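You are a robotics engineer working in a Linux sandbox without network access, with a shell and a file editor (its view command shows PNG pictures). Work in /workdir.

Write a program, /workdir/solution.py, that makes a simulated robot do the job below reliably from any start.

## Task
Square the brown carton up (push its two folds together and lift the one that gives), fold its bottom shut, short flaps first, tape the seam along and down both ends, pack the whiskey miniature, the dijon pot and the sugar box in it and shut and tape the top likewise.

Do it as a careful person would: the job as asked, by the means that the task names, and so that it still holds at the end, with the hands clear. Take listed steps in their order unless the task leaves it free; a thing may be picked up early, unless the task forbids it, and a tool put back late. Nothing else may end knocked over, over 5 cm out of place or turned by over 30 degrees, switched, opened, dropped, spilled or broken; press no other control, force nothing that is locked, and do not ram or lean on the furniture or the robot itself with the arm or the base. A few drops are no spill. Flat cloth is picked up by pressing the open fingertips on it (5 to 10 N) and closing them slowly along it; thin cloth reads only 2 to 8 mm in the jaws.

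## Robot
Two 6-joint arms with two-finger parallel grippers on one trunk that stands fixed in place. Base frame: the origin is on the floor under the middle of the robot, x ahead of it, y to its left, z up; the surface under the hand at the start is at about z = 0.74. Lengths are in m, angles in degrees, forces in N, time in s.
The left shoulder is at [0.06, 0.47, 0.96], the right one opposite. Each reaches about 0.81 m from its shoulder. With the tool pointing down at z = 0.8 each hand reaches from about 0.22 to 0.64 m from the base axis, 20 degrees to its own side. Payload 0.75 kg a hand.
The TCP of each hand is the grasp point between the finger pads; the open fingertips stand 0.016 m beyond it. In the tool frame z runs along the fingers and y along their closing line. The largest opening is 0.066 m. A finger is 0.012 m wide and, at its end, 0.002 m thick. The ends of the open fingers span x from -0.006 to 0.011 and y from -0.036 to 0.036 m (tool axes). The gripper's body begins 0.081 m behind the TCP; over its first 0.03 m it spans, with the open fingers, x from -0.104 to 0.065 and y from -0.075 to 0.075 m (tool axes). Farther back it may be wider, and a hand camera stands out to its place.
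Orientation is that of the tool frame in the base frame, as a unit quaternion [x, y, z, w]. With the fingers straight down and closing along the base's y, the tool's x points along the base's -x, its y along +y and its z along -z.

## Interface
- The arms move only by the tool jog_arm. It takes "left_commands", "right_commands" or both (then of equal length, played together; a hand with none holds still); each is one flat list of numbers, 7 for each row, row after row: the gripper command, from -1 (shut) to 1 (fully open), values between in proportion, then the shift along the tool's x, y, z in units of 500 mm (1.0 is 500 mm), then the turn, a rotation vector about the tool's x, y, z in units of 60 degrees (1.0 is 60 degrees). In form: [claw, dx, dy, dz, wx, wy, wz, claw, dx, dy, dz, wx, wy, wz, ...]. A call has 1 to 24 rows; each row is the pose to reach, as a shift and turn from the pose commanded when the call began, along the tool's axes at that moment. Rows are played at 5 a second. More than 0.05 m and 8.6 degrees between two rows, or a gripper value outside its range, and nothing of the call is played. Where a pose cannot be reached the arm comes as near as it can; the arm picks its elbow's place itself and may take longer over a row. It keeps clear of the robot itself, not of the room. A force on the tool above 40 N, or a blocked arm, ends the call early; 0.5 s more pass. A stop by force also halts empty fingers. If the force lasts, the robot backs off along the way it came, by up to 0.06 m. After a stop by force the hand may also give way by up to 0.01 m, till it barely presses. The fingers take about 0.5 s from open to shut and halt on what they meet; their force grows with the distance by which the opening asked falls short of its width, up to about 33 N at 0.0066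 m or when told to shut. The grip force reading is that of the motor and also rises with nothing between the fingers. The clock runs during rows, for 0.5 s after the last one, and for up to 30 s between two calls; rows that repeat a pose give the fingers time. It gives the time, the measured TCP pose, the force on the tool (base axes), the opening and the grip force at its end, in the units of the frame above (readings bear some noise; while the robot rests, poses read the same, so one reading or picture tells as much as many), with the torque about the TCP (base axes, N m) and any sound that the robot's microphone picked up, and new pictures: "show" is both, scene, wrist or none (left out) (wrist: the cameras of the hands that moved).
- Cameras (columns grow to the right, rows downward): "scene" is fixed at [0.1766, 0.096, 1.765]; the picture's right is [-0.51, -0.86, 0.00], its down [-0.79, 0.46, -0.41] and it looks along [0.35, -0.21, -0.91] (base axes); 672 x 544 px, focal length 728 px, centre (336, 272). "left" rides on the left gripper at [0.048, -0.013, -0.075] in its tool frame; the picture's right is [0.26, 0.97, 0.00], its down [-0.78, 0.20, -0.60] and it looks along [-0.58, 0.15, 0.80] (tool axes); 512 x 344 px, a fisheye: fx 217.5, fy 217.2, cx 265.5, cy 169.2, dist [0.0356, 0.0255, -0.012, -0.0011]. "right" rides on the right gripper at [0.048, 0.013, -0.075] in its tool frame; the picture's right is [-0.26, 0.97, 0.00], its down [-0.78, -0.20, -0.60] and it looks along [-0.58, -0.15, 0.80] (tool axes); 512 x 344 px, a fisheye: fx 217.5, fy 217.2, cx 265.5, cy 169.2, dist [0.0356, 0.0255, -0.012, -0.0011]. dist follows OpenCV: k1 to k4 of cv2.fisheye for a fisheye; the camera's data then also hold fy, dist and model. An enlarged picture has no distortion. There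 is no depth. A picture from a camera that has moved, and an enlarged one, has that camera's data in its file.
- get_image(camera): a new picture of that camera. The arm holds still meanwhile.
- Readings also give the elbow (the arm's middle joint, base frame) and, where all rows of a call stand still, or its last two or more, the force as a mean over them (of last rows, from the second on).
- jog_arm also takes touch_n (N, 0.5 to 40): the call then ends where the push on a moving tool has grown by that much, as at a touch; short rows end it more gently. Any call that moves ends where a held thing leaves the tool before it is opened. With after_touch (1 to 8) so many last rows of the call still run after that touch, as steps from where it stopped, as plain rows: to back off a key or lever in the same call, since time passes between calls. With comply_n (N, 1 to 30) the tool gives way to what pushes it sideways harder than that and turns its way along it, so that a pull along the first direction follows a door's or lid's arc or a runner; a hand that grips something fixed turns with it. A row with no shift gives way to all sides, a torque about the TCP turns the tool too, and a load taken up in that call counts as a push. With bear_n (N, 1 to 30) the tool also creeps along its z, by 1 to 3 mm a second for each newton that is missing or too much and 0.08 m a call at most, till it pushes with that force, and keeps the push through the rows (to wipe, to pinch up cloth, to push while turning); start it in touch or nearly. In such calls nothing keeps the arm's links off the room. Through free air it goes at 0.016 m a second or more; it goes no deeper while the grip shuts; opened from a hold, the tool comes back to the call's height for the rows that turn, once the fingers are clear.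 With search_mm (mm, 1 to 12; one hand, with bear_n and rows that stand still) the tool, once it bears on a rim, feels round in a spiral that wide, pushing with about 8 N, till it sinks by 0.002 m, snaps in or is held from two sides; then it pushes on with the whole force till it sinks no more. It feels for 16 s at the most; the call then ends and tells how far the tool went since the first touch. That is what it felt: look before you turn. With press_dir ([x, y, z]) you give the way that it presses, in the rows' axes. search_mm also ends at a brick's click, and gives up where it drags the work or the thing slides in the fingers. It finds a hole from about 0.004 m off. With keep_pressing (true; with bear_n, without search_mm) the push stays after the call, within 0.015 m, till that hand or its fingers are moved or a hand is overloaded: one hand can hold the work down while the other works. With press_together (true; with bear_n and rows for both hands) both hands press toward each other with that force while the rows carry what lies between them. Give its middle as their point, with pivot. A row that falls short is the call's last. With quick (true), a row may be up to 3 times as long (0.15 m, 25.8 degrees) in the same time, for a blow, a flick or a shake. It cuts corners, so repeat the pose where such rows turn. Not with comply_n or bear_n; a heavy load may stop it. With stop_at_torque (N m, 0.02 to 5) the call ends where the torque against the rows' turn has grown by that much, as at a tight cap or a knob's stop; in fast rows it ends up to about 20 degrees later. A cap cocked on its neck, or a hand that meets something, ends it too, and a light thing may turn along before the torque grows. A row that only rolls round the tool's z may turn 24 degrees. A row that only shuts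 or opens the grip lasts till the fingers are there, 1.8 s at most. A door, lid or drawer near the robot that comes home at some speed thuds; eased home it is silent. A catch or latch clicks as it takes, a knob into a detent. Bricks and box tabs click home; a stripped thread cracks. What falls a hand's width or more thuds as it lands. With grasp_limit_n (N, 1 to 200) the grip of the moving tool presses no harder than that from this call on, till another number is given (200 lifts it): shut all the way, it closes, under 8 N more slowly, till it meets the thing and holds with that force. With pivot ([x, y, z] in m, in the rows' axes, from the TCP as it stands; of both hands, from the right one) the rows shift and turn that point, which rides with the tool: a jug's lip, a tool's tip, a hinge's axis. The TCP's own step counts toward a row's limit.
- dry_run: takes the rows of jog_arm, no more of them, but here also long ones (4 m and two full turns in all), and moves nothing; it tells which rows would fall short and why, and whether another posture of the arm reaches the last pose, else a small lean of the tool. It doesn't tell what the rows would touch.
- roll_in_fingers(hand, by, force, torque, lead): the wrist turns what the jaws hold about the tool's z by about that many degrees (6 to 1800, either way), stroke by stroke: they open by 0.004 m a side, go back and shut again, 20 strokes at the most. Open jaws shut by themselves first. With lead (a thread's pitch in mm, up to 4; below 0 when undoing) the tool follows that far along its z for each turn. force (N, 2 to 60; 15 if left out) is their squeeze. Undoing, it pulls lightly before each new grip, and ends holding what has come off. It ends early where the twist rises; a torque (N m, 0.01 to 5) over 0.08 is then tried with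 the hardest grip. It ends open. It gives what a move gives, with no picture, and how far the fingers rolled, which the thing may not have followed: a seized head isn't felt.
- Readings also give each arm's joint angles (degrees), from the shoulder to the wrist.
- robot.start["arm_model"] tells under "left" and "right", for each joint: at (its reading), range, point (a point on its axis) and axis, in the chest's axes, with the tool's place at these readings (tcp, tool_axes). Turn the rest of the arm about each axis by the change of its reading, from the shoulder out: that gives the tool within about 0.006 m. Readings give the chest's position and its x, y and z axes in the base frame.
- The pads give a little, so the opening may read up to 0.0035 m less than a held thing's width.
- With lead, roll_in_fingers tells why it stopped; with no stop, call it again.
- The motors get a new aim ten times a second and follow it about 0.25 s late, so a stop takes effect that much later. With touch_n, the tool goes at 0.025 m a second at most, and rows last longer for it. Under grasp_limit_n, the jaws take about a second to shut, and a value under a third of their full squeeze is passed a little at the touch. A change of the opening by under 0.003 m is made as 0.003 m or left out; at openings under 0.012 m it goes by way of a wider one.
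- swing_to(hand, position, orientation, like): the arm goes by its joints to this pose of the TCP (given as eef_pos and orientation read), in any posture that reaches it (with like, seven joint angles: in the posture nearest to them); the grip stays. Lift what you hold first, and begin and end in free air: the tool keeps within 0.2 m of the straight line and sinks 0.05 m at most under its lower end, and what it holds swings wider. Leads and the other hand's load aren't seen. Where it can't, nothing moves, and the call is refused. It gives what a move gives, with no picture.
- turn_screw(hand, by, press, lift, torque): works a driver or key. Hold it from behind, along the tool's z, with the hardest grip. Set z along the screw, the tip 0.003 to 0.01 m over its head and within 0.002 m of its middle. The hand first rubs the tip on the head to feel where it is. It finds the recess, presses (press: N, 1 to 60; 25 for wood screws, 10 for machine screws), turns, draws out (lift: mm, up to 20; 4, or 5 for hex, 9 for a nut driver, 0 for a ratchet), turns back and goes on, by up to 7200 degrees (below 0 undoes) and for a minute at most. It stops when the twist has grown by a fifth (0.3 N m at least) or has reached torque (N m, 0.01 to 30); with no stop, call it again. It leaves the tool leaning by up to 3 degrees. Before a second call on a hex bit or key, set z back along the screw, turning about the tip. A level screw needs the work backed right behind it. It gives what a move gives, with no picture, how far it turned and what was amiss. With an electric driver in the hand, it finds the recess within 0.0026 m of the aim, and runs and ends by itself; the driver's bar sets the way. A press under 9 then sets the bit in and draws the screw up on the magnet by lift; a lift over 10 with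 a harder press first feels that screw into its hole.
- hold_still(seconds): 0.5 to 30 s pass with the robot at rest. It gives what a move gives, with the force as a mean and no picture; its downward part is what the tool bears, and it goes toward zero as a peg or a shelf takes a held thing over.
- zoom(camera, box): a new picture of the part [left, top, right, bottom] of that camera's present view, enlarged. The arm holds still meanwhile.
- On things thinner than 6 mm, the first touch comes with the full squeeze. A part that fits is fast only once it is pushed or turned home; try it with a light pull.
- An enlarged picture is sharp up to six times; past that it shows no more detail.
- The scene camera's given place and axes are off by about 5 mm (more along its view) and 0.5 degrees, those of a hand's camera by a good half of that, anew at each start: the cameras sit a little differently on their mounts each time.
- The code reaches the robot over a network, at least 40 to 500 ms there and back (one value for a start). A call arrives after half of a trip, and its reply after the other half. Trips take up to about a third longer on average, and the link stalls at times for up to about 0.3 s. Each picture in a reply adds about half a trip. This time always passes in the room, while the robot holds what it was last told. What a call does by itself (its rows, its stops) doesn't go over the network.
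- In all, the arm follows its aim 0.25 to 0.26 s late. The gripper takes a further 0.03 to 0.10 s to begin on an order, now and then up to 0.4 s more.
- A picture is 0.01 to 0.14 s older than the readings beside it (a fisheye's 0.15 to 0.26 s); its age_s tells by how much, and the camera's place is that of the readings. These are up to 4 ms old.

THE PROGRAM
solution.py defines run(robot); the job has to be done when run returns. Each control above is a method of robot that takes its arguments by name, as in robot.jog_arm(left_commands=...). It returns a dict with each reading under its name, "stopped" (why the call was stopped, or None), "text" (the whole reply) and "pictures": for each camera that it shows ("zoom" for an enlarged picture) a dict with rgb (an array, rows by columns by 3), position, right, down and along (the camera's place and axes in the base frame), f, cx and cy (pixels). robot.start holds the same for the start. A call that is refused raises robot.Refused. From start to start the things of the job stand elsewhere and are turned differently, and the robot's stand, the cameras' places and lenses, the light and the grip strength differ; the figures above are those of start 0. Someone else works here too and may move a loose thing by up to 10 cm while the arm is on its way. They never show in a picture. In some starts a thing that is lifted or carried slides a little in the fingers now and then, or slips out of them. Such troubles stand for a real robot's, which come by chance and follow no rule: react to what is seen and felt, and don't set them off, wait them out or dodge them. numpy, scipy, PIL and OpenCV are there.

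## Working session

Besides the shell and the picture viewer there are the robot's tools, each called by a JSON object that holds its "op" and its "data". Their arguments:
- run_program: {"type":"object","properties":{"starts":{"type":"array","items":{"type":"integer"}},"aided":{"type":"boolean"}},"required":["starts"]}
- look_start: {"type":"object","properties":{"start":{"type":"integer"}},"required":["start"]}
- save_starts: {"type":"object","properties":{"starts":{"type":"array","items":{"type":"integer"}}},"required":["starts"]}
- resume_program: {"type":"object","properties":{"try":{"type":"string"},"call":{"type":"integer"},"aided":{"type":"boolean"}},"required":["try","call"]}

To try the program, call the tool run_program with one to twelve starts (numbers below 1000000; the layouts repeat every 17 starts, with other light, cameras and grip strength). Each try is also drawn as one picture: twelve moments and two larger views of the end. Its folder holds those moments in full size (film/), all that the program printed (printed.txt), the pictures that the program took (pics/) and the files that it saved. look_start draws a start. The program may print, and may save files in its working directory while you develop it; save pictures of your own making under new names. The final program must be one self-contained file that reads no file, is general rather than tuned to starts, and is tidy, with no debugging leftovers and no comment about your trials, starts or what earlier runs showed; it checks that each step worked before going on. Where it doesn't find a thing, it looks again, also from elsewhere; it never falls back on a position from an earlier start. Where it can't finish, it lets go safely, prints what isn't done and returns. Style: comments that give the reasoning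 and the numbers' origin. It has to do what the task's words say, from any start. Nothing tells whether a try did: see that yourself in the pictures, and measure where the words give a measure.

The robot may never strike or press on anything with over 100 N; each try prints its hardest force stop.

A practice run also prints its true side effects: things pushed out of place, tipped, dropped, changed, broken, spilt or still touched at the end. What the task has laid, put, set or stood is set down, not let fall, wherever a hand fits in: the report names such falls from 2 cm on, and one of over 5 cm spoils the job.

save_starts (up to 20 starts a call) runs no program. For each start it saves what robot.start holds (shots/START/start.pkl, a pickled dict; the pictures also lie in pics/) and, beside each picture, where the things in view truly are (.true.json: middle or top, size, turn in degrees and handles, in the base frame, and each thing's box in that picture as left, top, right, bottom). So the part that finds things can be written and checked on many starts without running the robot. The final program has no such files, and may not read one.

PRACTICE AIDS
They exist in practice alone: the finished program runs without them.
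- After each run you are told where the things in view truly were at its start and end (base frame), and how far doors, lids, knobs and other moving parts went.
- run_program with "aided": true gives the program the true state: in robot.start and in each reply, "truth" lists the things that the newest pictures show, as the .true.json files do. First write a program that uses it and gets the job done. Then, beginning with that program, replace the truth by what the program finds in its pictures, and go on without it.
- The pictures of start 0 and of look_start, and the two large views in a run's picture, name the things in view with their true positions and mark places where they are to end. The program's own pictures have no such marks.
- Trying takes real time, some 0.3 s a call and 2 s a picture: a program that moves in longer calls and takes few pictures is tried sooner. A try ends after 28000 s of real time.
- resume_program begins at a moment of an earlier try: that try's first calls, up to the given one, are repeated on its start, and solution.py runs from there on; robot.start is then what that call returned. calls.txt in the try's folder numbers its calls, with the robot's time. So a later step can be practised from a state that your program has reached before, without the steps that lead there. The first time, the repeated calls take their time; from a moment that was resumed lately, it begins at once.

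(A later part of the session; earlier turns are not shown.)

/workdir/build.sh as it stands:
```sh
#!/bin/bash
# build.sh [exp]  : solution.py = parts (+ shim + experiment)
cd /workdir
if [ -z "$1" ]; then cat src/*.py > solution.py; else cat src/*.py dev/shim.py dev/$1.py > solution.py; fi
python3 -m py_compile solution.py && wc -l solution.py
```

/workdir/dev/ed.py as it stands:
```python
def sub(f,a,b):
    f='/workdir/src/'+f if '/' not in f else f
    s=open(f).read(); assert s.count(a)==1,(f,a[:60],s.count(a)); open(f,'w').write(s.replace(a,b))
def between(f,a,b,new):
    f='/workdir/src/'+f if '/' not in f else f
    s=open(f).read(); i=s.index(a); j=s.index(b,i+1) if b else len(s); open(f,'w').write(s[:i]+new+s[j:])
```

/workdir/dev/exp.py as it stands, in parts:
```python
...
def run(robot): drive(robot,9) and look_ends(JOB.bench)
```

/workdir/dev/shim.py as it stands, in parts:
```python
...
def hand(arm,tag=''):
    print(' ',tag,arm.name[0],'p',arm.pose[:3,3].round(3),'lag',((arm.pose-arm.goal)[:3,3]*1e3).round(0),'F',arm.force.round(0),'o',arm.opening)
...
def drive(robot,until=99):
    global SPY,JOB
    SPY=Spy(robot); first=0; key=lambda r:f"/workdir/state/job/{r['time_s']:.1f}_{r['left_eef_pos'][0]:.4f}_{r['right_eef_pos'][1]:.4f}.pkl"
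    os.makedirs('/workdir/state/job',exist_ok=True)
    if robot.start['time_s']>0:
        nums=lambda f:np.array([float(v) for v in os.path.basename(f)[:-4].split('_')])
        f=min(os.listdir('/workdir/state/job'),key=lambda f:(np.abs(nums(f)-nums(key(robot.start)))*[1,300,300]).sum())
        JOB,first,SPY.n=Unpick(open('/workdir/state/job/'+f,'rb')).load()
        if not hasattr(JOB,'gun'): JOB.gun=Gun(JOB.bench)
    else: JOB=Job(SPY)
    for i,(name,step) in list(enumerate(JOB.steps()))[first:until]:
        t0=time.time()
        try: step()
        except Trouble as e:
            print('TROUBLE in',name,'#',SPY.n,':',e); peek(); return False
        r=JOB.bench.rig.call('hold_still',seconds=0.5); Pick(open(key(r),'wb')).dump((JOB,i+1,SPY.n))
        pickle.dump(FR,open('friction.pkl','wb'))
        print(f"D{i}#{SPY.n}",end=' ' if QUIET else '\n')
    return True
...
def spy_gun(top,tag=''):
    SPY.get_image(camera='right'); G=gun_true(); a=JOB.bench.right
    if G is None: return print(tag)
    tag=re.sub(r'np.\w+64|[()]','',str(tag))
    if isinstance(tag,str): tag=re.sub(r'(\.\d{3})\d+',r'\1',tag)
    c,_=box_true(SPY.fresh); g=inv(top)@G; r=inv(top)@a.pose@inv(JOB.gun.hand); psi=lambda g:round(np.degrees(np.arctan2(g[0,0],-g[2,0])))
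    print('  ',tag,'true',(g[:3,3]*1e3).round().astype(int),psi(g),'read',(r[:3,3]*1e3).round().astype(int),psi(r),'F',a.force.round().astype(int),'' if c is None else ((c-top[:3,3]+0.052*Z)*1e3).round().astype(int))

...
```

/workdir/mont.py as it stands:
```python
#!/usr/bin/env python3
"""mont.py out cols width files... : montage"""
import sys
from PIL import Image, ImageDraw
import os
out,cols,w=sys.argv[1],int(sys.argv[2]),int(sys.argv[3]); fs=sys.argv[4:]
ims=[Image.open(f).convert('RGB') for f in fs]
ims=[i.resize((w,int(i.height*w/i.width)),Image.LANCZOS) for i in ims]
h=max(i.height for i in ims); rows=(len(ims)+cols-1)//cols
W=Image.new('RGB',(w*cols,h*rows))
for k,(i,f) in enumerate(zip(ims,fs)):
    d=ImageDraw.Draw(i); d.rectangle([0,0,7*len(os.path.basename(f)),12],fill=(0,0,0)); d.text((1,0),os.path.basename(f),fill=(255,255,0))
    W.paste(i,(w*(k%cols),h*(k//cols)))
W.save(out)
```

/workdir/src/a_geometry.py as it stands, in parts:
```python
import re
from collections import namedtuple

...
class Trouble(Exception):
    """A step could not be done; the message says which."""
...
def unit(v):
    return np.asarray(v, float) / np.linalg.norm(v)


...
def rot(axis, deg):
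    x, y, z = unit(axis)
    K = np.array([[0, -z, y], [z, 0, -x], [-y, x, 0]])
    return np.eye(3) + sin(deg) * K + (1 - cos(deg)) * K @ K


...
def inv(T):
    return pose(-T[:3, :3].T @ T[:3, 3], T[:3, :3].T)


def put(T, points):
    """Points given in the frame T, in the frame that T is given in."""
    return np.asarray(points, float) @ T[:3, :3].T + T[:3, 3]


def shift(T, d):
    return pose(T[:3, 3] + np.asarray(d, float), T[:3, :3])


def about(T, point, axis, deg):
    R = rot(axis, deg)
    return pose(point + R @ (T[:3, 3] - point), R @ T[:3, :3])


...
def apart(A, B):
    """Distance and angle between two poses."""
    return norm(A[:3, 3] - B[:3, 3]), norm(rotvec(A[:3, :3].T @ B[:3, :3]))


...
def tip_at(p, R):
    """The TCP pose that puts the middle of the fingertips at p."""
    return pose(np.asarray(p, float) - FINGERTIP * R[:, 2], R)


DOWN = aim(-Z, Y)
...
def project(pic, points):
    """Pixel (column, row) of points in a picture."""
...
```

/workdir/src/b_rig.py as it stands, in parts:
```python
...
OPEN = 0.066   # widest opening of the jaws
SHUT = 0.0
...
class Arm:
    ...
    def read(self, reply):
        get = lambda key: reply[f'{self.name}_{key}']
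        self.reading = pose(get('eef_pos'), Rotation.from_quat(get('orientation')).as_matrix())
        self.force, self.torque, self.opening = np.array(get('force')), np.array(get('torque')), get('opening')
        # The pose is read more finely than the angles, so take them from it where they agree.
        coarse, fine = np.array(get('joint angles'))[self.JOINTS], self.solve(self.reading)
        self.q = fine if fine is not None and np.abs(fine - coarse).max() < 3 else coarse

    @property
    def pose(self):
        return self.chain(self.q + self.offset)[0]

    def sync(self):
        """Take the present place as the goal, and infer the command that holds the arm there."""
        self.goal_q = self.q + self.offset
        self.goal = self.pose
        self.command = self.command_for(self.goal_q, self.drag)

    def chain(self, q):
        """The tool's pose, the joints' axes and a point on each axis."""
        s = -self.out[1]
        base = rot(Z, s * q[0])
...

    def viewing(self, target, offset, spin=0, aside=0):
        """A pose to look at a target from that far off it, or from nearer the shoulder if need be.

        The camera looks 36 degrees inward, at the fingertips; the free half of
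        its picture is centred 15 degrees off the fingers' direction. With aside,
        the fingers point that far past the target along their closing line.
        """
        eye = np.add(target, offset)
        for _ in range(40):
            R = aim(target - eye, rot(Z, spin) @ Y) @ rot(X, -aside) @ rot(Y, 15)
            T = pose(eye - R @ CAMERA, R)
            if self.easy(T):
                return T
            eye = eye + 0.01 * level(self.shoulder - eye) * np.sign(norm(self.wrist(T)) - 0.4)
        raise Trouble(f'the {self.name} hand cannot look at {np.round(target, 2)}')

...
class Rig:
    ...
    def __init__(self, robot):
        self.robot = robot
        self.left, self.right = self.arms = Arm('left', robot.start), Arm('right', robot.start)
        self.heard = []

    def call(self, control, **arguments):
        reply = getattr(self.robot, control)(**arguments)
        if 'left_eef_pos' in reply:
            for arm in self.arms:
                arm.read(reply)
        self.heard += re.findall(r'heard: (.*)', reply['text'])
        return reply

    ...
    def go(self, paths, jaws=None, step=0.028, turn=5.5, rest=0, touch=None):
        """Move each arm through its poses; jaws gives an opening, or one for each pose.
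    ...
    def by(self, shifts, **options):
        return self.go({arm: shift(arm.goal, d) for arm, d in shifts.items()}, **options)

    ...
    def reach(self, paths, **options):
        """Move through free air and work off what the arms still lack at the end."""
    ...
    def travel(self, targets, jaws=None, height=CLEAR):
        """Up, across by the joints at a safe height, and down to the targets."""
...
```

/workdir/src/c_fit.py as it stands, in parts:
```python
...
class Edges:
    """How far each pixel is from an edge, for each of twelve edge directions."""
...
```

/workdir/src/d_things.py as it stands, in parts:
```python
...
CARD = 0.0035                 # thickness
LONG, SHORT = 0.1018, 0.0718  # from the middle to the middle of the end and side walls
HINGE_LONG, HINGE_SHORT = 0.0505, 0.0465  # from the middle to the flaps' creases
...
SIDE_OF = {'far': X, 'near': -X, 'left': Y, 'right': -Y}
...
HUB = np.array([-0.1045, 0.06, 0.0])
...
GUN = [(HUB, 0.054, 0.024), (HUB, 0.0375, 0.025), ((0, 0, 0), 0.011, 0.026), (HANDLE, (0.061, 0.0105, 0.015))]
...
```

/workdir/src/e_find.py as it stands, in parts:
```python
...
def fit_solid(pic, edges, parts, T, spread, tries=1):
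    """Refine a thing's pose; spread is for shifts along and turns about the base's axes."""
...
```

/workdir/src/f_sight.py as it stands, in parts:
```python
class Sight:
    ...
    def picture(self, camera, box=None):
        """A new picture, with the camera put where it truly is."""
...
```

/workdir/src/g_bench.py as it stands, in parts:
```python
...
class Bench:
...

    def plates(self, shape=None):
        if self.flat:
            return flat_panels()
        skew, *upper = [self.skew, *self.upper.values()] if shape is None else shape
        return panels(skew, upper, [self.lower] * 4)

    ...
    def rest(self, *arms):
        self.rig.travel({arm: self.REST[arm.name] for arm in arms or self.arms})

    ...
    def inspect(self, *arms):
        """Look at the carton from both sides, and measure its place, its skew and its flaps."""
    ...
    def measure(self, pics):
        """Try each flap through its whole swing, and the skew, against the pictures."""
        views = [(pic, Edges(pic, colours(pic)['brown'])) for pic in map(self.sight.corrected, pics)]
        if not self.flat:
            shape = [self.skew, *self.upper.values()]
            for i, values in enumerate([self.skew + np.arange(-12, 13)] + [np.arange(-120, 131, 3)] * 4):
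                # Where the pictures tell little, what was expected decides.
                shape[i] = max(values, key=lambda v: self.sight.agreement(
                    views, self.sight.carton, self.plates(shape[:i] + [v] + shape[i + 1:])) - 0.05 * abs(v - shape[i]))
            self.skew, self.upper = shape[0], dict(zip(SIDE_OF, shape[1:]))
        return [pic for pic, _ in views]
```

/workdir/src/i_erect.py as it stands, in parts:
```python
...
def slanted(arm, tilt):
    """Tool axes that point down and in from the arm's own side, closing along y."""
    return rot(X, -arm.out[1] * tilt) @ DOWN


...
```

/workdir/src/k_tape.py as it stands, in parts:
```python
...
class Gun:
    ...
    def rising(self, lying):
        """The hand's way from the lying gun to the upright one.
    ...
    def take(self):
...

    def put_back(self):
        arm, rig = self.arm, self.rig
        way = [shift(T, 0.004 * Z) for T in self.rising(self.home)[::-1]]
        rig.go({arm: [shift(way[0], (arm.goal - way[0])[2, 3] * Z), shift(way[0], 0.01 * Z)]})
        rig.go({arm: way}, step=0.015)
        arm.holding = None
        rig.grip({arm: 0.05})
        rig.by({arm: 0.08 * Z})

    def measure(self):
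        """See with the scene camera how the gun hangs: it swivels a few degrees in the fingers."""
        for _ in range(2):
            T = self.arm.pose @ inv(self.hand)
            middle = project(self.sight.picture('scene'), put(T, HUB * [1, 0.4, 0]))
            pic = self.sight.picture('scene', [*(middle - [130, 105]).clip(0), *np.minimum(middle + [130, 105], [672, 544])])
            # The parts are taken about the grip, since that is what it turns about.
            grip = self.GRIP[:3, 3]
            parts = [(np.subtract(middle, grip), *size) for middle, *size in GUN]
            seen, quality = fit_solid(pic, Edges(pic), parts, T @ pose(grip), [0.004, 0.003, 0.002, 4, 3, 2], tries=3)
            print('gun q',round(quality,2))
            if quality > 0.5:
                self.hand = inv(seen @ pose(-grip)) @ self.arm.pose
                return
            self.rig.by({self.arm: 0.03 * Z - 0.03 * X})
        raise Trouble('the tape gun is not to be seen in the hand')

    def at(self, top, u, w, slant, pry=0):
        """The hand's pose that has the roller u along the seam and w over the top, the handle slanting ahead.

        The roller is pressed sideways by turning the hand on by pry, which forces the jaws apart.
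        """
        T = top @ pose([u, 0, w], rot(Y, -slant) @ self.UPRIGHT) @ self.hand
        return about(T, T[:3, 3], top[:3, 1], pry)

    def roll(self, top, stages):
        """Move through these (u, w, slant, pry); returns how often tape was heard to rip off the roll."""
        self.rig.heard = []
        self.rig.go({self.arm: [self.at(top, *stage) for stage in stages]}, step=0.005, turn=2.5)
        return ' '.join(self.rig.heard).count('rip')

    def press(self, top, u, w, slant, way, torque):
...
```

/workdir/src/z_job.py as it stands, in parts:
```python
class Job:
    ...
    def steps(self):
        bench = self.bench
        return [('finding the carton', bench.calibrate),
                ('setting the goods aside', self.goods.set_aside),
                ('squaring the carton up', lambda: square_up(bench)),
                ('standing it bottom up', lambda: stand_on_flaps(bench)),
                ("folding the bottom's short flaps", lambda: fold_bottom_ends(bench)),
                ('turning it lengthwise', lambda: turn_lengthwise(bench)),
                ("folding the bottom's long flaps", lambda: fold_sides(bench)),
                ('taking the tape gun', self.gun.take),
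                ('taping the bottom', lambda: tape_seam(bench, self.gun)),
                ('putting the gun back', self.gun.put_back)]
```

```bash
cd /workdir && python3 - <<'EOF'
exec(open('dev/ed.py').read())
sub('src/b_rig.py','''    def viewing(self, target, offset, spin=0, aside=0):''','''    def viewing(self, target, offset, spin=0):''')
sub('src/b_rig.py','''        its picture is centred 15 degrees off the fingers' direction. With aside,
        the fingers point that far past the target along their closing line.
''','''        its picture is centred 15 degrees off the fingers' direction.
''')
sub('src/b_rig.py','''rot(Z, spin) @ Y) @ rot(X, -aside) @ rot(Y, 15)''','''rot(Z, spin) @ Y) @ rot(Y, 15)''')
sub('src/b_rig.py','''        self.heard = []

''','''        self.heard = Counter()  # how often each sound has come

''')
sub('src/b_rig.py','''        self.heard += re.findall(r'heard: (.*)', reply['text'])''','''        for sounds in re.findall(r'heard: (.*)', reply['text']):
            self.heard.update(re.findall(r'\\w+', sounds))''')
sub('src/a_geometry.py','from collections import namedtuple','from collections import Counter, namedtuple')
s=open('src/k_tape.py').read()
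a=s.index('    def put_back(self):')
s=s[:a]+'''    def put_back(self):
        arm, rig = self.arm, self.rig
        way = [shift(T, 0.004 * Z) for T in self.rising(self.home)[::-1]]
        rig.go({arm: [shift(way[0], (arm.goal - way[0])[2, 3] * Z), shift(way[0], 0.01 * Z)]})
        rig.go({arm: way}, step=0.015)
        arm.holding = None
        rig.grip({arm: 0.05})
        rig.by({arm: 0.08 * Z})

    def measure(self):
        """See with the scene camera how the gun hangs: it slides and swivels a little in the fingers."""
        for _ in range(4):
            T = self.arm.pose @ inv(self.hand)
            middle = project(self.sight.picture('scene'), put(T, HUB * [1, 0.4, 0]))
            pic = self.sight.picture('scene', [*(middle - [130, 105]).clip(0), *np.minimum(middle + [130, 105], [672, 544])])
            # The parts are taken about the grip, since that is what it turns about.
            grip = self.hand[:3, 3]
            parts = [(np.subtract(middle, grip), *size) for middle, *size in GUN]
            seen, quality = fit_solid(pic, Edges(pic), parts, T @ pose(grip), [0.004, 0.003, 0.002, 4, 3, 2], tries=3)
            print('gun q',round(quality,2))
            if quality > 0.42:
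                self.hand = inv(seen @ pose(-grip)) @ self.arm.pose
                return
            self.rig.by({self.arm: 0.01 * Z - 0.03 * X})
        raise Trouble('the tape gun is not to be seen in the hand')

    def at(self, top, u, w, slant, pry=0):
        """The hand's pose that has the roller u along the seam and w over the top, the handle slanting ahead.

        The roller is pressed sideways by turning the hand on by pry, which forces the jaws apart.
        """
        T = top @ pose([u, 0, w], rot(Y, -slant) @ self.UPRIGHT) @ self.hand
        return about(T, T[:3, 3], top[:3, 1], pry)

    def move(self, top, *stages):
        """Through the air, by these (u, w, slant)."""
        self.rig.reach({self.arm: [self.at(top, *stage) for stage in stages]}, step=0.01)

    def roll(self, top, *stages):
        """On the carton, by these (u, w, slant, pry)."""
        n=self.rig.heard.copy()
        self.rig.go({self.arm: [self.at(top, *stage) for stage in stages]}, step=0.005, turn=2.5)
        spy_gun(top,(stages[-1],dict(self.rig.heard-n),self.arm.opening))

    def press(self, top, u, w, slant, torque):
        """Pry the roller against an end wall till the twist has grown by torque; returns the angle."""
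        free = self.arm.torque
        for pry in np.sign(u) * np.arange(17, 36, 3):
            self.roll(top, (u, w, slant, pry))
            if abs((self.arm.torque - free) @ top[:3, 1]) > torque:
                break
        return pry

    def settle(self, top):
        """With the roller bearing on the top, the hand's height tells how far the gun has slid down."""
        slid = (inv(top) @ self.arm.pose @ inv(self.hand))[2, 3] - self.ROLLER
        self.hand = shift(self.hand, -max(slid, 0) * X)
        return slid


def hold_seam(bench, top):
    """The open left hand presses both long flaps down at the near end, a fingertip on each."""
    def at(w):
        return top @ tip_at([-0.065, 0, w], rot(Y, -40) @ DOWN)

    bench.rig.travel({bench.left: at(0.058)}, {bench.left: OPEN}, top[2, 3] + 0.07)
    # The flaps push back with about 15 N, and the tilted hand gives 20 mm to that.
    bench.rig.go({bench.left: at(-0.018)}, step=0.006)


def hold_aside(bench, top):
    """Once the tape holds the flaps, the left hand makes way and steadies the carton beside the seam."""
    def at(w):
        return top @ tip_at([0.02, 0.052, w], slanted(bench.left, 54))

    rig, left = bench.rig, bench.left
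    rig.by({left: 0.04 * Z}, step=0.008)
    rig.go({left: [shift(left.goal, 0.1 * Y + 0.02 * Z), shift(at(0.04), 0.03 * Y), at(0.02)]}, {left: SHUT})
    rig.go({left: at(-0.02)}, step=0.006)


def lay_strip(bench, gun, far_rips):
    """One strip: up the far end, along the seam and down the near end.

    The tape sticks where the roller presses with 4 N or more, and rips off the roll audibly for every
    25 mm of that. far_rips is how many rips the far end is still owed; what it is owed afterwards is returned.
    """
    rig, top = bench.rig, bench.top
    end = LONG + CARD / 2 + gun.ROLLER  # where the roller touches an end wall
    bench.rest(bench.left)
    over = gun.at(top, end + 0.02, 0.04, 12)
    rig.reach({gun.arm: [shift(gun.arm.goal, max(0, (over - gun.arm.goal)[2, 3]) * Z), shift(over, -0.12 * Y), over]})
    gun.measure()
    hold_seam(bench, top)

    for torque in (1.1, 1.3, 1.5):
        if far_rips > 0:
            gun.move(top, (end + 0.02, 0.03, 10), (end + 0.02, -0.056, 10))
            before = rig.heard['rip']
            pry = gun.press(top, end - 0.008, -0.054, 8, torque)
            gun.roll(top, (end - 0.008, -0.004, 8, pry), (end + 0.004, 0.0, 6))
            far_rips -= rig.heard['rip'] - before

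    # The flaps' ends make a notch that would catch the roller. So it hops over, lands and rolls back to the edge.
    # At a slant of 3 degrees, the push along the handle and the tape's drag balance about the grip.
    gun.move(top, (end + 0.004, 0.04, 3), (0.07, 0.04, 3))
    gun.roll(top, (0.07, 0.0, 3))
    if gun.settle(top) > -0.006:
        # Aiming 20 mm too low presses with about 10 N.
        gun.roll(top, (0.07, -0.008, 3), (0.088, -0.008, 3), (0.025, -0.008, 3))
        hold_aside(bench, top)
        gun.roll(top, (-0.085, -0.008, 3), (-0.1, -0.004, 3), (-end, 0.004, 3), (-end - 0.022, 0.008, 5))
        # The blade is 22 mm behind the roller; it clears the edge only from a slant of 38 degrees on.
        gun.move(top, (-end - 0.022, 0.008, 40), (-end - 0.015, -0.008, 50))
        pry = gun.press(top, -end + 0.006, -0.008, 50, 0.9)
        gun.roll(top, (-end + 0.006, -0.046, 50, pry))
        # Righting the gun brings the blade against the tape.
        gun.roll(top, (-end + 0.006, -0.04, 20, pry))
        gun.roll(top, (-end - 0.04, -0.02, 20), (-end - 0.04, 0.02, 15))
        gun.roll(top, (-end - 0.02, 0.06, 10))
    rig.go({gun.arm: shift(gun.at(top, -0.05, 0.06, 5), -0.2 * Y)})
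    rig.by({bench.left: 0.05 * Z + 0.02 * Y})
    return far_rips


def tape_shows(pic, point, along, across):
    """Does a band as wide as the tape (48 mm) stand out in colour from the card on both its sides?"""
    grid = np.linspace(-0.008, 0.008, 9)[:, None, None] * along + np.linspace(-0.06, 0.06, 61)[:, None] * across
    patch = cv2.remap(pic['rgb'], project(pic, point + grid).astype(np.float32), None, cv2.INTER_LINEAR)
    profile, contrast = np.median(np.log(patch + 8.0), 0), 0.0
    for k in range(24, 37):
        band, one, other = (np.median(profile[k + a:k + b], 0) for a, b in ((-10, 11), (-20, -13), (14, 21)))
        way = unit(2 * band - one - other + 1e-9)
        contrast = max(contrast, min((band - one) @ way, (band - other) @ way))
    print(round(contrast,2),end=' ')
    # Tape gives 0.3 or more, bare card a tenth of that.
    return contrast > 0.15


def is_taped(bench):
    """Look at the seam and the near end. The far end is out of the cameras' reach; it is checked by ear."""
    arm, top = bench.right, bench.top
    bench.rig.travel({arm: arm.viewing(put(top, -0.04 * X), [-0.15, -0.06, 0.17], 20)}, {arm: OPEN}, top[2, 3] + 0.07)
    pic = bench.sight.picture(arm.name)
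    along, across = top[:3, 0], top[:3, 1]
    return all([tape_shows(pic, put(top, u * X), along, across) for u in np.linspace(-0.086, 0.086, 8)]
               + [tape_shows(pic, put(top, [-LONG - CARD / 2, 0, w]), Z, across) for w in (-0.018, -0.04)])


def tape_seam(bench, gun):
    far_rips = 2
    for _ in range(3):
        gun.take()
        far_rips = lay_strip(bench, gun, far_rips)
        gun.put_back()
        bench.upper.update(left=90.0, right=90.0)
        bench.inspect()
        if far_rips <= 0 and min(bench.upper['left'], bench.upper['right']) > 75 and is_taped(bench):
            bench.upper.update(dict.fromkeys(SIDE_OF, 90.0))
            return
    raise Trouble('the tape does not stick all along')
'''
open('src/k_tape.py','w').write(s)
sub('src/g_bench.py','''    def plates(self, shape=None):''','''    @property
    def top(self):
        """The pose of the middle of the upper seam."""
        return shift(self.carton, (HINGE_LONG + CARD / 2) * Z)

    def plates(self, shape=None):''')
sub('src/z_job.py','''                ('taking the tape gun', self.gun.take),
                ('taping the bottom', lambda: tape_seam(bench, self.gun)),
                ('putting the gun back', self.gun.put_back)]''','''                ('taping the bottom', lambda: tape_seam(bench, self.gun))]''')
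sub('dev/shim.py',"        if not hasattr(JOB,'gun'): JOB.gun=Gun(JOB.bench)\n","        if not hasattr(JOB,'gun'): JOB.gun=Gun(JOB.bench)\n        JOB.bench.rig.heard=Counter()\n")
open('dev/exp.py','w').write('''def run(robot): drive(robot,8)
''')
EOF
./build.sh exp
```

```text
1988 solution.py
```

{"op": "resume_program", "data": {"try": "076_start19", "call": 543, "aided": true}}

```text
start 19: the program ran to its end; ended at 1233 s after 288 calls; force stops 0; side effects: none; picture: runs/092_start19/film.png
truly, at the start (base frame, m): brown carton middle [0.321, -0.087, 0.754], turned -90.0 degrees; whiskey miniature middle [0.225, 0.2, 0.792], turned -15.0 degrees; brown carton inside top [0.277, -0.087, 0.825], turned -90.0 degrees; dijon pot middle [0.394, 0.209, 0.785], turned -51.0 degrees; sugar box middle [0.505, 0.086, 0.791], turned -151.0 degrees; brown carton left wall middle [0.321, -0.057, 0.76], turned to 2.0 degrees (shut 90.0, open 0.0); brown carton left top flap middle [0.404, -0.056, 0.76], turned to 0.0 degrees (shut 90.0, open 0.0); brown carton front top flap middle [0.408, -0.087, 0.754], turned to 0.0 degrees (shut 90.0, open 0.0); grey packing board middle [0.347, -0.157, 0.746], turned -90.0 degrees; brown carton left bottom flap middle [0.239, -0.057, 0.76], turned to 0.0 degrees (shut 90.0, open 0.0); brown carton back wall middle [0.322, -0.227, 0.763], turned to 178.0 degrees (shut 90.0, open 0.0); brown carton front bottom flap middle [0.235, -0.087, 0.754], turned to 0.0 degrees (shut 90.0, open 0.0); brown carton back top flap middle [0.408, -0.226, 0.763], turned to 0.0 degrees (shut 90.0, open 0.0); brown carton back bottom flap middle [0.236, -0.227, 0.763], turned to 0.0 degrees (shut 90.0, open 0.0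); carton leaflet middle [0.671, -0.151, 0.873], turned -88.0 degrees; red tape gun middle [0.347, -0.472, 0.781], turned 0.0 degrees
truly, at the end (base frame, m): brown carton middle [0.371, -0.124, 0.873], turned 3.0 degrees; whiskey miniature middle [0.313, 0.458, 0.78], turned -15.0 degrees; brown carton inside top [0.367, -0.053, 0.918], turned 3.0 degrees; dijon pot middle [0.435, 0.456, 0.773], turned -51.0 degrees; sugar box middle [0.555, 0.452, 0.779], turned -141.0 degrees; brown carton left bottom flap middle [0.303, -0.057, 0.92], turned to 89.9 degrees (shut 90.0, open 0.0); brown carton front bottom flap middle [0.369, -0.089, 0.924], turned to 90.0 degrees (shut 90.0, open 0.0); brown carton left wall middle [0.267, -0.057, 0.873], turned to 88.5 degrees (shut 90.0, open 0.0); brown carton back bottom flap middle [0.369, -0.016, 0.924], turned to 90.2 degrees (shut 90.0, open 0.0); brown carton right bottom flap middle [0.435, -0.049, 0.92], turned to 89.9 degrees (shut 90.0, open 0.0); brown carton back wall middle [0.367, 0.019, 0.873], turned to 91.5 degrees (shut 90.0, open 0.0); brown carton left top flap middle [0.267, -0.057, 0.791], turned to 0.0 degrees (shut 90.0, open 0.0); brown carton right wall middle [0.471, -0.048, 0.873], turned to 88.5 degrees (shut 90.0, open 0.0); brown carton front top flap middle [0.371, -0.124, 0.787], turned to 0.6 degrees (shut 90.0, open 0.0); brown carton back top flap middle [0.368, 0.018, 0.787], turned to 1.3 degrees (shut 90.0, open 0.0); grey packing board middle [0.347, -0.157, 0.746], turned -90.0 degrees
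truly, parts that move: brown carton left wall turns from 90 (shut) to 0 (open) degrees: 2 at the start, 2 to 88.9 on the way, 88.5 at the end; brown carton left top flap turns from 90 (shut) to 0 (open) degrees: 0 at the start, 0 to 0 on the way, 0 at the end; brown carton front top flap turns from 90 (shut) to 0 (open) degrees: 0 at the start, 0 to 4.5 on the way, 0.6 at the end; brown carton left bottom flap turns from 90 (shut) to 0 (open) degrees: 0 at the start, 0 to 90.2 on the way, 89.9 at the end; brown carton back wall turns from 90 (shut) to 0 (open) degrees: 178 at the start, 91.1 to 178 on the way, 91.5 at the end; brown carton front bottom flap turns from 90 (shut) to 0 (open) degrees: 0 at the start, 0 to 90.4 on the way, 90 at the end; brown carton back top flap turns from 90 (shut) to 0 (open) degrees: 0 at the start, -3 to 1.9 on the way, 1.3 at the end; brown carton back bottom flap turns from 90 (shut) to 0 (open) degrees: 0 at the start, 0 to 90.4 on the way, 90.2 at the end
 [ 0  0 20] 55 F [-6 -6 -5] [ 0 -8  0]
   -0.155, 0.02, 15, {'rip': 1}, 0.021 true [-159  -11   25] 15 read [-155    1   23] 15 F [  1   1 -11] [ 0 -8  0]
   -0.135, 0.06, 10, {}, 0.021 true [-138  -11   65] 11 read [-134    1   64] 11 F [-6 -5 -8] [ 0 -8  0]
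  inspect l0.69 r0.68 s0.70 skew 2 [30, 90, 90, 90] # 732 true [ 0.368 -0.05   0.873] yaw 2.8 err [ 4.  1. -0.] 0.4 backB=90 backT=1 backW=92 frontB=90 frontT=0 leftB=90 leftT=0 leftW=88 rightB=90 rightW=88
0.71 0.89 0.95 0.96 1.01 1.02 0.99 1.0 0.06 0.02 gun q 0.49
   0.07, 0.0, 3, {'rip': 1}, 0.021 true [69  0 11] 4 read [70  4 14] 3 F [3 2 6] [-2 -6  0]
   0.025, -0.008, 3, {'rip': 2}, 0.021 true [22 -6 11] 4 read [27  6 11] 4 F [11  4  3] [-2 -6  0]
   -0.137, 0.008, 5, {'rip': 4}, 0.021 true [-142   -7    9] 5 read [-138    2    8] 5 F [ 9  8 -5] [-2 -7  0]
   -0.109, -0.008, 50, -17.0, {}, 0.021 true [-74  -7  38] 66 read [-70   2  38] 67 F [-3 -8 -4] [-2 -7  0]
   -0.109, -0.008, 50, -20.0, {'snap': 1}, 0.021 true [-67  -7  48] 69 read [-64   3  49] 70 F [-2 -4  0] [-2 -7  0]
   -0.109, -0.008, 50, -23.0, {}, 0.021 true [-61  -6  58] 72 read [-58   1  57] 73 F [-2 -5  0] [-2 -7  0]
   -0.109, -0.008, 50, -26.0, {}, 0.021 true [-58  -8  65] 75 read [-53   1  66] 76 F [ 0 -1 -2] [-2 -7  0]
   -0.109, -0.008, 50, -29.0, {}, 0.021 true [-53  -8  75] 78 read [-49   2  76] 79 F [ 0 -2 -3] [-2 -7  0]
   -0.109, -0.008, 50, -32.0, {}, 0.021 true [-49  -8  87] 82 read [-46   1  86] 82 F [0 1 1] [-2 -7  0]
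   -0.109, -0.008, 50, -35.0, {}, 0.021 true [-46  -8  97] 85 read [-43   2  97] 85 F [-1 -1  1] [-2 -7  0]
   -0.109, -0.046, 50, -35.0, {}, 0.021 true [-45 -10  57] 84 read [-42   1  57] 85 F [0 1 3] [-2 -7  0]
   -0.109, -0.04, 20, -35.0, {}, 0.021 true [ -6 -10  19] 54 read [-1  0 20] 55 F [-5 -7 -4] [-2 -7  0]
   -0.155, 0.02, 15, {'rip': 1}, 0.021 true [-159  -13   23] 15 read [-153    0   22] 16 F [  1   2 -10] [-2 -7  0]
   -0.135, 0.06, 10, {}, 0.021 true [-139  -11   63] 11 read [-133    0   63] 11 F [-6 -7 -7] [-2 -7  0]
  inspect l0.72 r0.69 s0.70 skew 2 [30, 90, 90, 90] # 824 true [ 0.369 -0.053  0.873] yaw 2.5 err [4. 1. 1.] 0.7 backB=90 backT=1 backW=92 frontB=90 frontT=1 leftB=90 leftT=0 leftW=88 rightB=90 rightW=88
0.73 0.85 0.94 0.99 1.02 1.03 1.02 1.0 0.08 0.04 TROUBLE in taping the bottom # 830 : the tape does not stick all along
   # 831 true [ 0.369 -0.053  0.873] yaw 2.5 err [4. 1. 1.] 0.7 backB=90 backT=1 backW=92 frontB=90 frontT=1 leftB=90 leftT=0 leftW=88 rightB=90 rightW=88
```

```bash
cd /workdir && python3 - <<'EOF'
exec(open('dev/ed.py').read())
sub('src/k_tape.py','''(-end - 0.015, -0.008, 50))
        pry = gun.press(top, -end + 0.006, -0.008, 50, 0.9)
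        gun.roll(top, (-end + 0.006, -0.046, 50, pry))''','''(-end - 0.015, -0.021, 50))
        pry = gun.press(top, -end + 0.006, -0.021, 50, 0.9)
        gun.roll(top, (-end + 0.006, -0.05, 50, pry))''')
sub('src/g_bench.py','''                # Where the pictures tell little, what was expected decides.
''','''                if i in (1, 2) and min(shape[3:]) > 35:
                    continue  # the short flaps are under the long ones
                # Where the pictures tell little, what was expected decides.
''')
EOF
./build.sh exp
```

```text
1990 solution.py
```

{"op": "resume_program", "data": {"try": "076_start19", "call": 543, "aided": true}}

```text
start 19: the program ran to its end; ended at 911 s after 97 calls; force stops 0; side effects: none; picture: runs/093_start19/film.png
truly, at the start (base frame, m): brown carton middle [0.321, -0.087, 0.754], turned -90.0 degrees; whiskey miniature middle [0.225, 0.2, 0.792], turned -15.0 degrees; brown carton inside top [0.277, -0.087, 0.825], turned -90.0 degrees; dijon pot middle [0.394, 0.209, 0.785], turned -51.0 degrees; sugar box middle [0.505, 0.086, 0.791], turned -151.0 degrees; brown carton left wall middle [0.321, -0.057, 0.76], turned to 2.0 degrees (shut 90.0, open 0.0); brown carton left top flap middle [0.404, -0.056, 0.76], turned to 0.0 degrees (shut 90.0, open 0.0); brown carton front top flap middle [0.408, -0.087, 0.754], turned to 0.0 degrees (shut 90.0, open 0.0); grey packing board middle [0.347, -0.157, 0.746], turned -90.0 degrees; brown carton left bottom flap middle [0.239, -0.057, 0.76], turned to 0.0 degrees (shut 90.0, open 0.0); brown carton back wall middle [0.322, -0.227, 0.763], turned to 178.0 degrees (shut 90.0, open 0.0); brown carton front bottom flap middle [0.235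, -0.087, 0.754], turned to 0.0 degrees (shut 90.0, open 0.0); brown carton back top flap middle [0.408, -0.226, 0.763], turned to 0.0 degrees (shut 90.0, open 0.0); brown carton back bottom flap middle [0.236, -0.227, 0.763], turned to 0.0 degrees (shut 90.0, open 0.0); carton leaflet middle [0.671, -0.151, 0.873], turned -88.0 degrees; red tape gun middle [0.347, -0.472, 0.781], turned 0.0 degrees
truly, at the end (base frame, m): brown carton middle [0.376, -0.121, 0.873], turned 5.0 degrees; whiskey miniature middle [0.313, 0.458, 0.78], turned -15.0 degrees; brown carton inside top [0.369, -0.05, 0.918], turned 5.0 degrees; dijon pot middle [0.435, 0.456, 0.773], turned -51.0 degrees; sugar box middle [0.555, 0.452, 0.779], turned -141.0 degrees; brown carton left bottom flap middle [0.305, -0.056, 0.92], turned to 89.9 degrees (shut 90.0, open 0.0); brown carton front bottom flap middle [0.373, -0.086, 0.924], turned to 90.2 degrees (shut 90.0, open 0.0); brown carton left wall middle [0.27, -0.059, 0.873], turned to 88.6 degrees (shut 90.0, open 0.0); brown carton back bottom flap middle [0.369, -0.013, 0.924], turned to 90.2 degrees (shut 90.0, open 0.0); brown carton right bottom flap middle [0.437, -0.043, 0.92], turned to 89.9 degrees (shut 90.0, open 0.0); brown carton back wall middle [0.366, 0.022, 0.873], turned to 91.4 degrees (shut 90.0, open 0.0); brown carton left top flap middle [0.27, -0.059, 0.791], turned to 0.0 degrees (shut 90.0, open 0.0); brown carton right wall middle [0.472, -0.04, 0.873], turned to 88.6 degrees (shut 90.0, open 0.0); brown carton front top flap middle [0.376, -0.121, 0.787], turned to 0.2 degrees (shut 90.0, open 0.0); brown carton back top flap middle [0.366, 0.021, 0.787], turned to 1.3 degrees (shut 90.0, open 0.0); grey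 packing board middle [0.347, -0.157, 0.746], turned -90.0 degrees
truly, parts that move: brown carton left wall turns from 90 (shut) to 0 (open) degrees: 2 at the start, 2 to 88.9 on the way, 88.6 at the end; brown carton left top flap turns from 90 (shut) to 0 (open) degrees: 0 at the start, 0 to 0 on the way, 0 at the end; brown carton front top flap turns from 90 (shut) to 0 (open) degrees: 0 at the start, 0 to 0.4 on the way, 0.2 at the end; brown carton left bottom flap turns from 90 (shut) to 0 (open) degrees: 0 at the start, 0 to 90 on the way, 89.9 at the end; brown carton back wall turns from 90 (shut) to 0 (open) degrees: 178 at the start, 91.1 to 178 on the way, 91.4 at the end; brown carton front bottom flap turns from 90 (shut) to 0 (open) degrees: 0 at the start, 0 to 90.4 on the way, 90.2 at the end; brown carton back top flap turns from 90 (shut) to 0 (open) degrees: 0 at the start, -1.5 to 2.2 on the way, 1.3 at the end; brown carton back bottom flap turns from 90 (shut) to 0 (open) degrees: 0 at the start, 0 to 90.3 on the way, 90.2 at the end
gun q 0.5
   0.107, -0.054, 8, 17.0, {}, 0.025 true [111   2 -59] 8 read [ 67  -3 -47] -5 F [18  7 -7] [-4  0  0]
   0.107, -0.054, 8, 20.0, {}, 0.026 true [111   2 -61] 8 read [ 58  -5 -46] -8 F [ 7  0 -7] [-4  0  0]
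   0.107, -0.054, 8, 23.0, {}, 0.026 true [111   0 -59] 8 read [ 51  -5 -40] -10 F [-2 -3 -6] [-4  0  0]
   0.119, 0.0, 6, {'rip': 2}, 0.021 true [122   6 -13] 7 read [123  -2  -2] 6 F [-13  -6  -5] [-4 -1  0]
   0.07, 0.0, 3, {'rip': 1}, 0.021 true [66 10 12] 4 read [70  6 23] 4 F [ 4  2 10] [-4  0  0]
   0.025, -0.008, 3, {'rip': 2}, 0.021 true [19  0 12] 3 read [26  3 11] 4 F [11  4  3] [-4  0  0]
   -0.137, 0.008, 5, {'rip': 4}, 0.021 true [-144   -3   11] 5 read [-138    0    9] 5 F [ 7  7 -4] [-4 -4  0]
   -0.109, -0.021, 50, -17.0, {}, 0.025 true [-118    2  -23] 49 read [-79   3  19] 64 F [-7 -6 -1] [-4 -4  0]
   -0.109, -0.021, 50, -20.0, {'rip': 1}, 0.026 true [-119    3  -25] 49 read [-73   3  26] 66 F [-4 -5 -3] [-3 -4  0]
   -0.109, -0.021, 50, -23.0, {}, 0.027 true [-119    4  -25] 49 read [-69   3  34] 69 F [-4 -6 -1] [-3 -4  0]
   -0.109, -0.021, 50, -26.0, {}, 0.028 true [-118    6  -25] 49 read [-66   5  42] 71 F [-6 -2  0] [-2 -4  0]
   -0.109, -0.05, 50, -26.0, {'rip': 1}, 0.028 true [-117    6  -52] 49 read [-65   4  14] 72 F [-5  1  2] [-2 -4  0]
   -0.109, -0.04, 20, -26.0, {'snap': 1}, 0.029 true [-124    7  -44] 19 read [-43   6  -9] 42 F [-13  -8  -4] [ 2 -3  0]
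   -0.155, 0.02, 15, {}, 0.023 true [-185    5   13] 8 read [-155   -1   21] 15 F [  2   2 -10] [ 2 -3  0]
   -0.135, 0.06, 10, {}, 0.022 true [-154    6   54] 6 read [-136   -1   62] 10 F [-7 -6 -7] [ 2 -3  0]
  inspect l0.73 r0.74 s0.66 skew 1 [90, 90, 90, 90] # 632 true [ 0.371 -0.05   0.873] yaw 5.4 err [ 3.  1. -0.] 0.2 backB=90 backT=1 backW=91 frontB=90 frontT=0 leftB=90 leftT=0 leftW=89 rightB=90 rightW=89
0.74 0.88 0.94 0.99 0.99 1.01 1.0 1.01 0.28 0.23 D7#640
```

```bash
cd /workdir; cut -c1-200 runs/047*/printed.txt | tail -14; cut -c1-200 runs/048*/printed.txt | tail -24; cut -c1-160 runs/049*/printed.txt | tail -24
```

```text
placed backT=-0 frontT=1 leftT=0 rightT=-0 (array([ 0.418, -0.006,  0.806]), np.float64(0.6), np.float64(0.3))
0 backT=-0 frontT=1 leftT=0 rightT=-5 (array([ 0.416, -0.006,  0.806]), np.float64(0.6), np.float64(0.6))
30 backT=-0 frontT=1 leftT=0 rightT=-20 (array([ 0.412, -0.004,  0.806]), np.float64(1.4), np.float64(1.2))
60 backT=-0 frontT=1 leftT=0 rightT=-43 (array([ 0.411, -0.003,  0.807]), np.float64(1.7), np.float64(1.3))
85 backT=-0 frontT=1 leftT=0 rightT=-78 (array([ 0.411, -0.003,  0.807]), np.float64(1.7), np.float64(1.3))
free backT=-0 frontT=1 leftT=0 rightT=-38 (array([ 0.414, -0.005,  0.808]), np.float64(1.1), np.float64(1.4))
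0 backT=-13 frontT=-14 leftT=0 rightT=-38 (array([ 0.414, -0.007,  0.806]), np.float64(-0.6), np.float64(0.0))
30 backT=-30 frontT=-34 leftT=0 rightT=-38 (array([ 0.413, -0.007,  0.806]), np.float64(-0.3), np.float64(0.6))
60 backT=-48 frontT=-59 leftT=0 rightT=-38 (array([ 0.412, -0.006,  0.806]), np.float64(-0.3), np.float64(1.7))
90 backT=-79 frontT=-89 leftT=0 rightT=-38 (array([ 0.412, -0.006,  0.806]), np.float64(-0.3), np.float64(1.7))
free backT=-39 frontT=-44 leftT=0 rightT=-38 (array([ 0.412, -0.006,  0.806]), np.float64(-0.6), np.float64(0.6))
SAVED splayed call 264 t 519.9
 backT=-39 frontT=-44 leftT=0 rightT=-38 [ 0.412 -0.005  0.806] yaw -0.6 tilt 1.7
[0.482, 0.499, 0.779] 0
  >> ['left hand out of reach, approached as far as the arm can: row 11 (row 11: the arm is stretched; short by 0.008 m and 1.0 degrees)']
 backT=-39 frontT=-44 leftT=0 rightT=-38 [ 0.412 -0.005  0.806] yaw -0.6 tilt 1.7
[0.482, 0.499, 0.779] 0
dijon pot [0.356 0.6   0.773] -34.0 [-0.   1.  -0.1]
0.0504
 left OUT [ 0.354 -0.038  1.02 ]
  >> ['left hand out of reach, approached as far as the arm can: row 16 (row 16: the arm is stretched; short by 0.018 m and 1.0 degrees)']
 l p=[ 0.358 -0.04   0.82 ] e=[ 4. -2.  8.] F=[ 2. -3.  3.] o=0.0504
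 backT=-39 frontT=-44 leftT=0 rightT=-38 [ 0.406 -0.014  0.806] yaw -4.5 tilt 1.7
[0.358, -0.046, 0.799] 3
  >> ['left hand out of reach, approached as far as the arm can: row 13 (row 13: the arm is stretched; short by 0.016 m and 0.0 degrees)']
 backT=-39 frontT=-44 leftT=0 rightT=-38 [ 0.399 -0.014  0.806] yaw -4.5 tilt 1.7
[0.357, -0.046, 0.793] 2
whiskey miniature [0.456 0.58  0.78 ] 137.0 [-0.   1.  -0.1]
0.0382
 left ok -19..54 1..41 53..96 5..8 55..89 -110..-36
 l p=[0.356 0.029 0.815] e=[ 3. -4. 10.] F=[ 1. -3.  9.] o=0.0382
 backT=-55 frontT=-44 leftT=0 rightT=-38 [ 0.399 -0.011  0.806] yaw -4.5 tilt 1.7
[0.356, 0.027, 0.806] 3
 backT=-39 frontT=-44 leftT=0 rightT=-38 [ 0.398 -0.011  0.806] yaw -5.1 tilt 1.7
[0.356, 0.027, 0.802] 2
SAVED packed call 313 t 617.3
6 backT=-39 frontT=-44 leftT=58 rightT=50 [ 0.404 -0.016  0.806] yaw -8.8 tilt 0.6
8 backT=-39 frontT=-44 leftT=88 rightT=93 [ 0.404 -0.015  0.806] yaw -9.0 tilt 0.6
down backT=-39 frontT=-44 leftT=95 rightT=93 [ 0.407 -0.013  0.806] yaw -11.3 tilt 1.1
 r p=[ 0.325 -0.002  0.872] e=[ 1.  9. 23.] F=[-2. -3. 26.] o=0.0408
0.045 backT=-39 frontT=-44 leftT=96 rightT=93 [ 0.408 -0.012  0.806] yaw -11.6 tilt 0.6
0.03 backT=-39 frontT=-44 leftT=97 rightT=93 [ 0.408 -0.012  0.806] yaw -11.6 tilt 1.1
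0.02 backT=-39 frontT=-44 leftT=98 rightT=93 [ 0.408 -0.012  0.806] yaw -11.6 tilt 1.1
0.014 backT=-39 frontT=-44 leftT=98 rightT=93 [ 0.409 -0.012  0.806] yaw -11.9 tilt 1.1
free backT=-39 frontT=-44 leftT=59 rightT=93 [ 0.41  -0.007  0.806] yaw -9.0 tilt 1.1
  >> ['left hand out of reach, approached as far as the arm can: row 15 (row 15: joint 6 at its end (1 is at the shoulder); short by 0.004 m and 8.0 degrees)']
  >> ['left hand out of reach, approached as far as the arm can: row 1 (row 1: joint 6 at its end (1 is at the shoulder); short by 0.003 m and 5.0 degrees)']
  >> ['left hand out of reach, approached as far as the arm can: row 1 (row 1: joint 6 at its end (1 is at the shoulder); short by 0.002 m and 5.0 degrees)']
4 backT=-39 frontT=-44 leftT=59 rightT=93 [ 0.41  -0.007  0.806] yaw -9.0 tilt 0.6
  >> ['left hand out of reach, approached as far as the arm can: row 1 (row 1: joint 6 at its end (1 is at the shoulder); short by 0.005 m and 5.0 degrees)']
6 backT=-39 frontT=-44 leftT=59 rightT=93 [ 0.41  -0.007  0.806] yaw -9.0 tilt 0.6
  >> ['left hand out of reach, approached as far as the arm can: row 1 (row 1: joint 6 at its end (1 is at the shoulder); short by 0.008 m and 5.0 degrees)']
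9 backT=-39 frontT=-44 leftT=59 rightT=93 [ 0.41  -0.007  0.806] yaw -9.0 tilt 0.6
r off backT=-39 frontT=-44 leftT=59 rightT=55 [ 0.406 -0.015  0.806] yaw -5.1 tilt 1.1
4 backT=-39 frontT=-24 leftT=59 rightT=55 [0.422 0.014 0.806] yaw 9.6 tilt 1.1
6 backT=-39 frontT=-24 leftT=59 rightT=55 [0.415 0.05  0.806] yaw 7.3 tilt 1.1
9 backT=-39 frontT=-28 leftT=59 rightT=55 [0.415 0.05  0.805] yaw 7.5 tilt 1.1
  >> ['left hand out of reach, approached as far as the arm can: row 1 (row 1: joint 6 at its end (1 is at the shoulder); short by 0.008 m and 5.0 degrees)']
free backT=-39 frontT=-28 leftT=59 rightT=55 [0.415 0.05  0.806] yaw 7.5 tilt 1.1
SAVED closed call 347 t 678.4
```

```bash
cd /workdir && ls runs/048*/film; python3 mont.py v/a.png 3 500 $(ls runs/048*/pics/*scene*.png | tail -6)
```

```text
00_475s.png
01_500s.png
02_520s.png
03_521s.png
04_547s.png
05_552s.png
06_579s.png
07_584s.png
08_609s.png
09_615s.png
10_617s.png
11_618s.png
```

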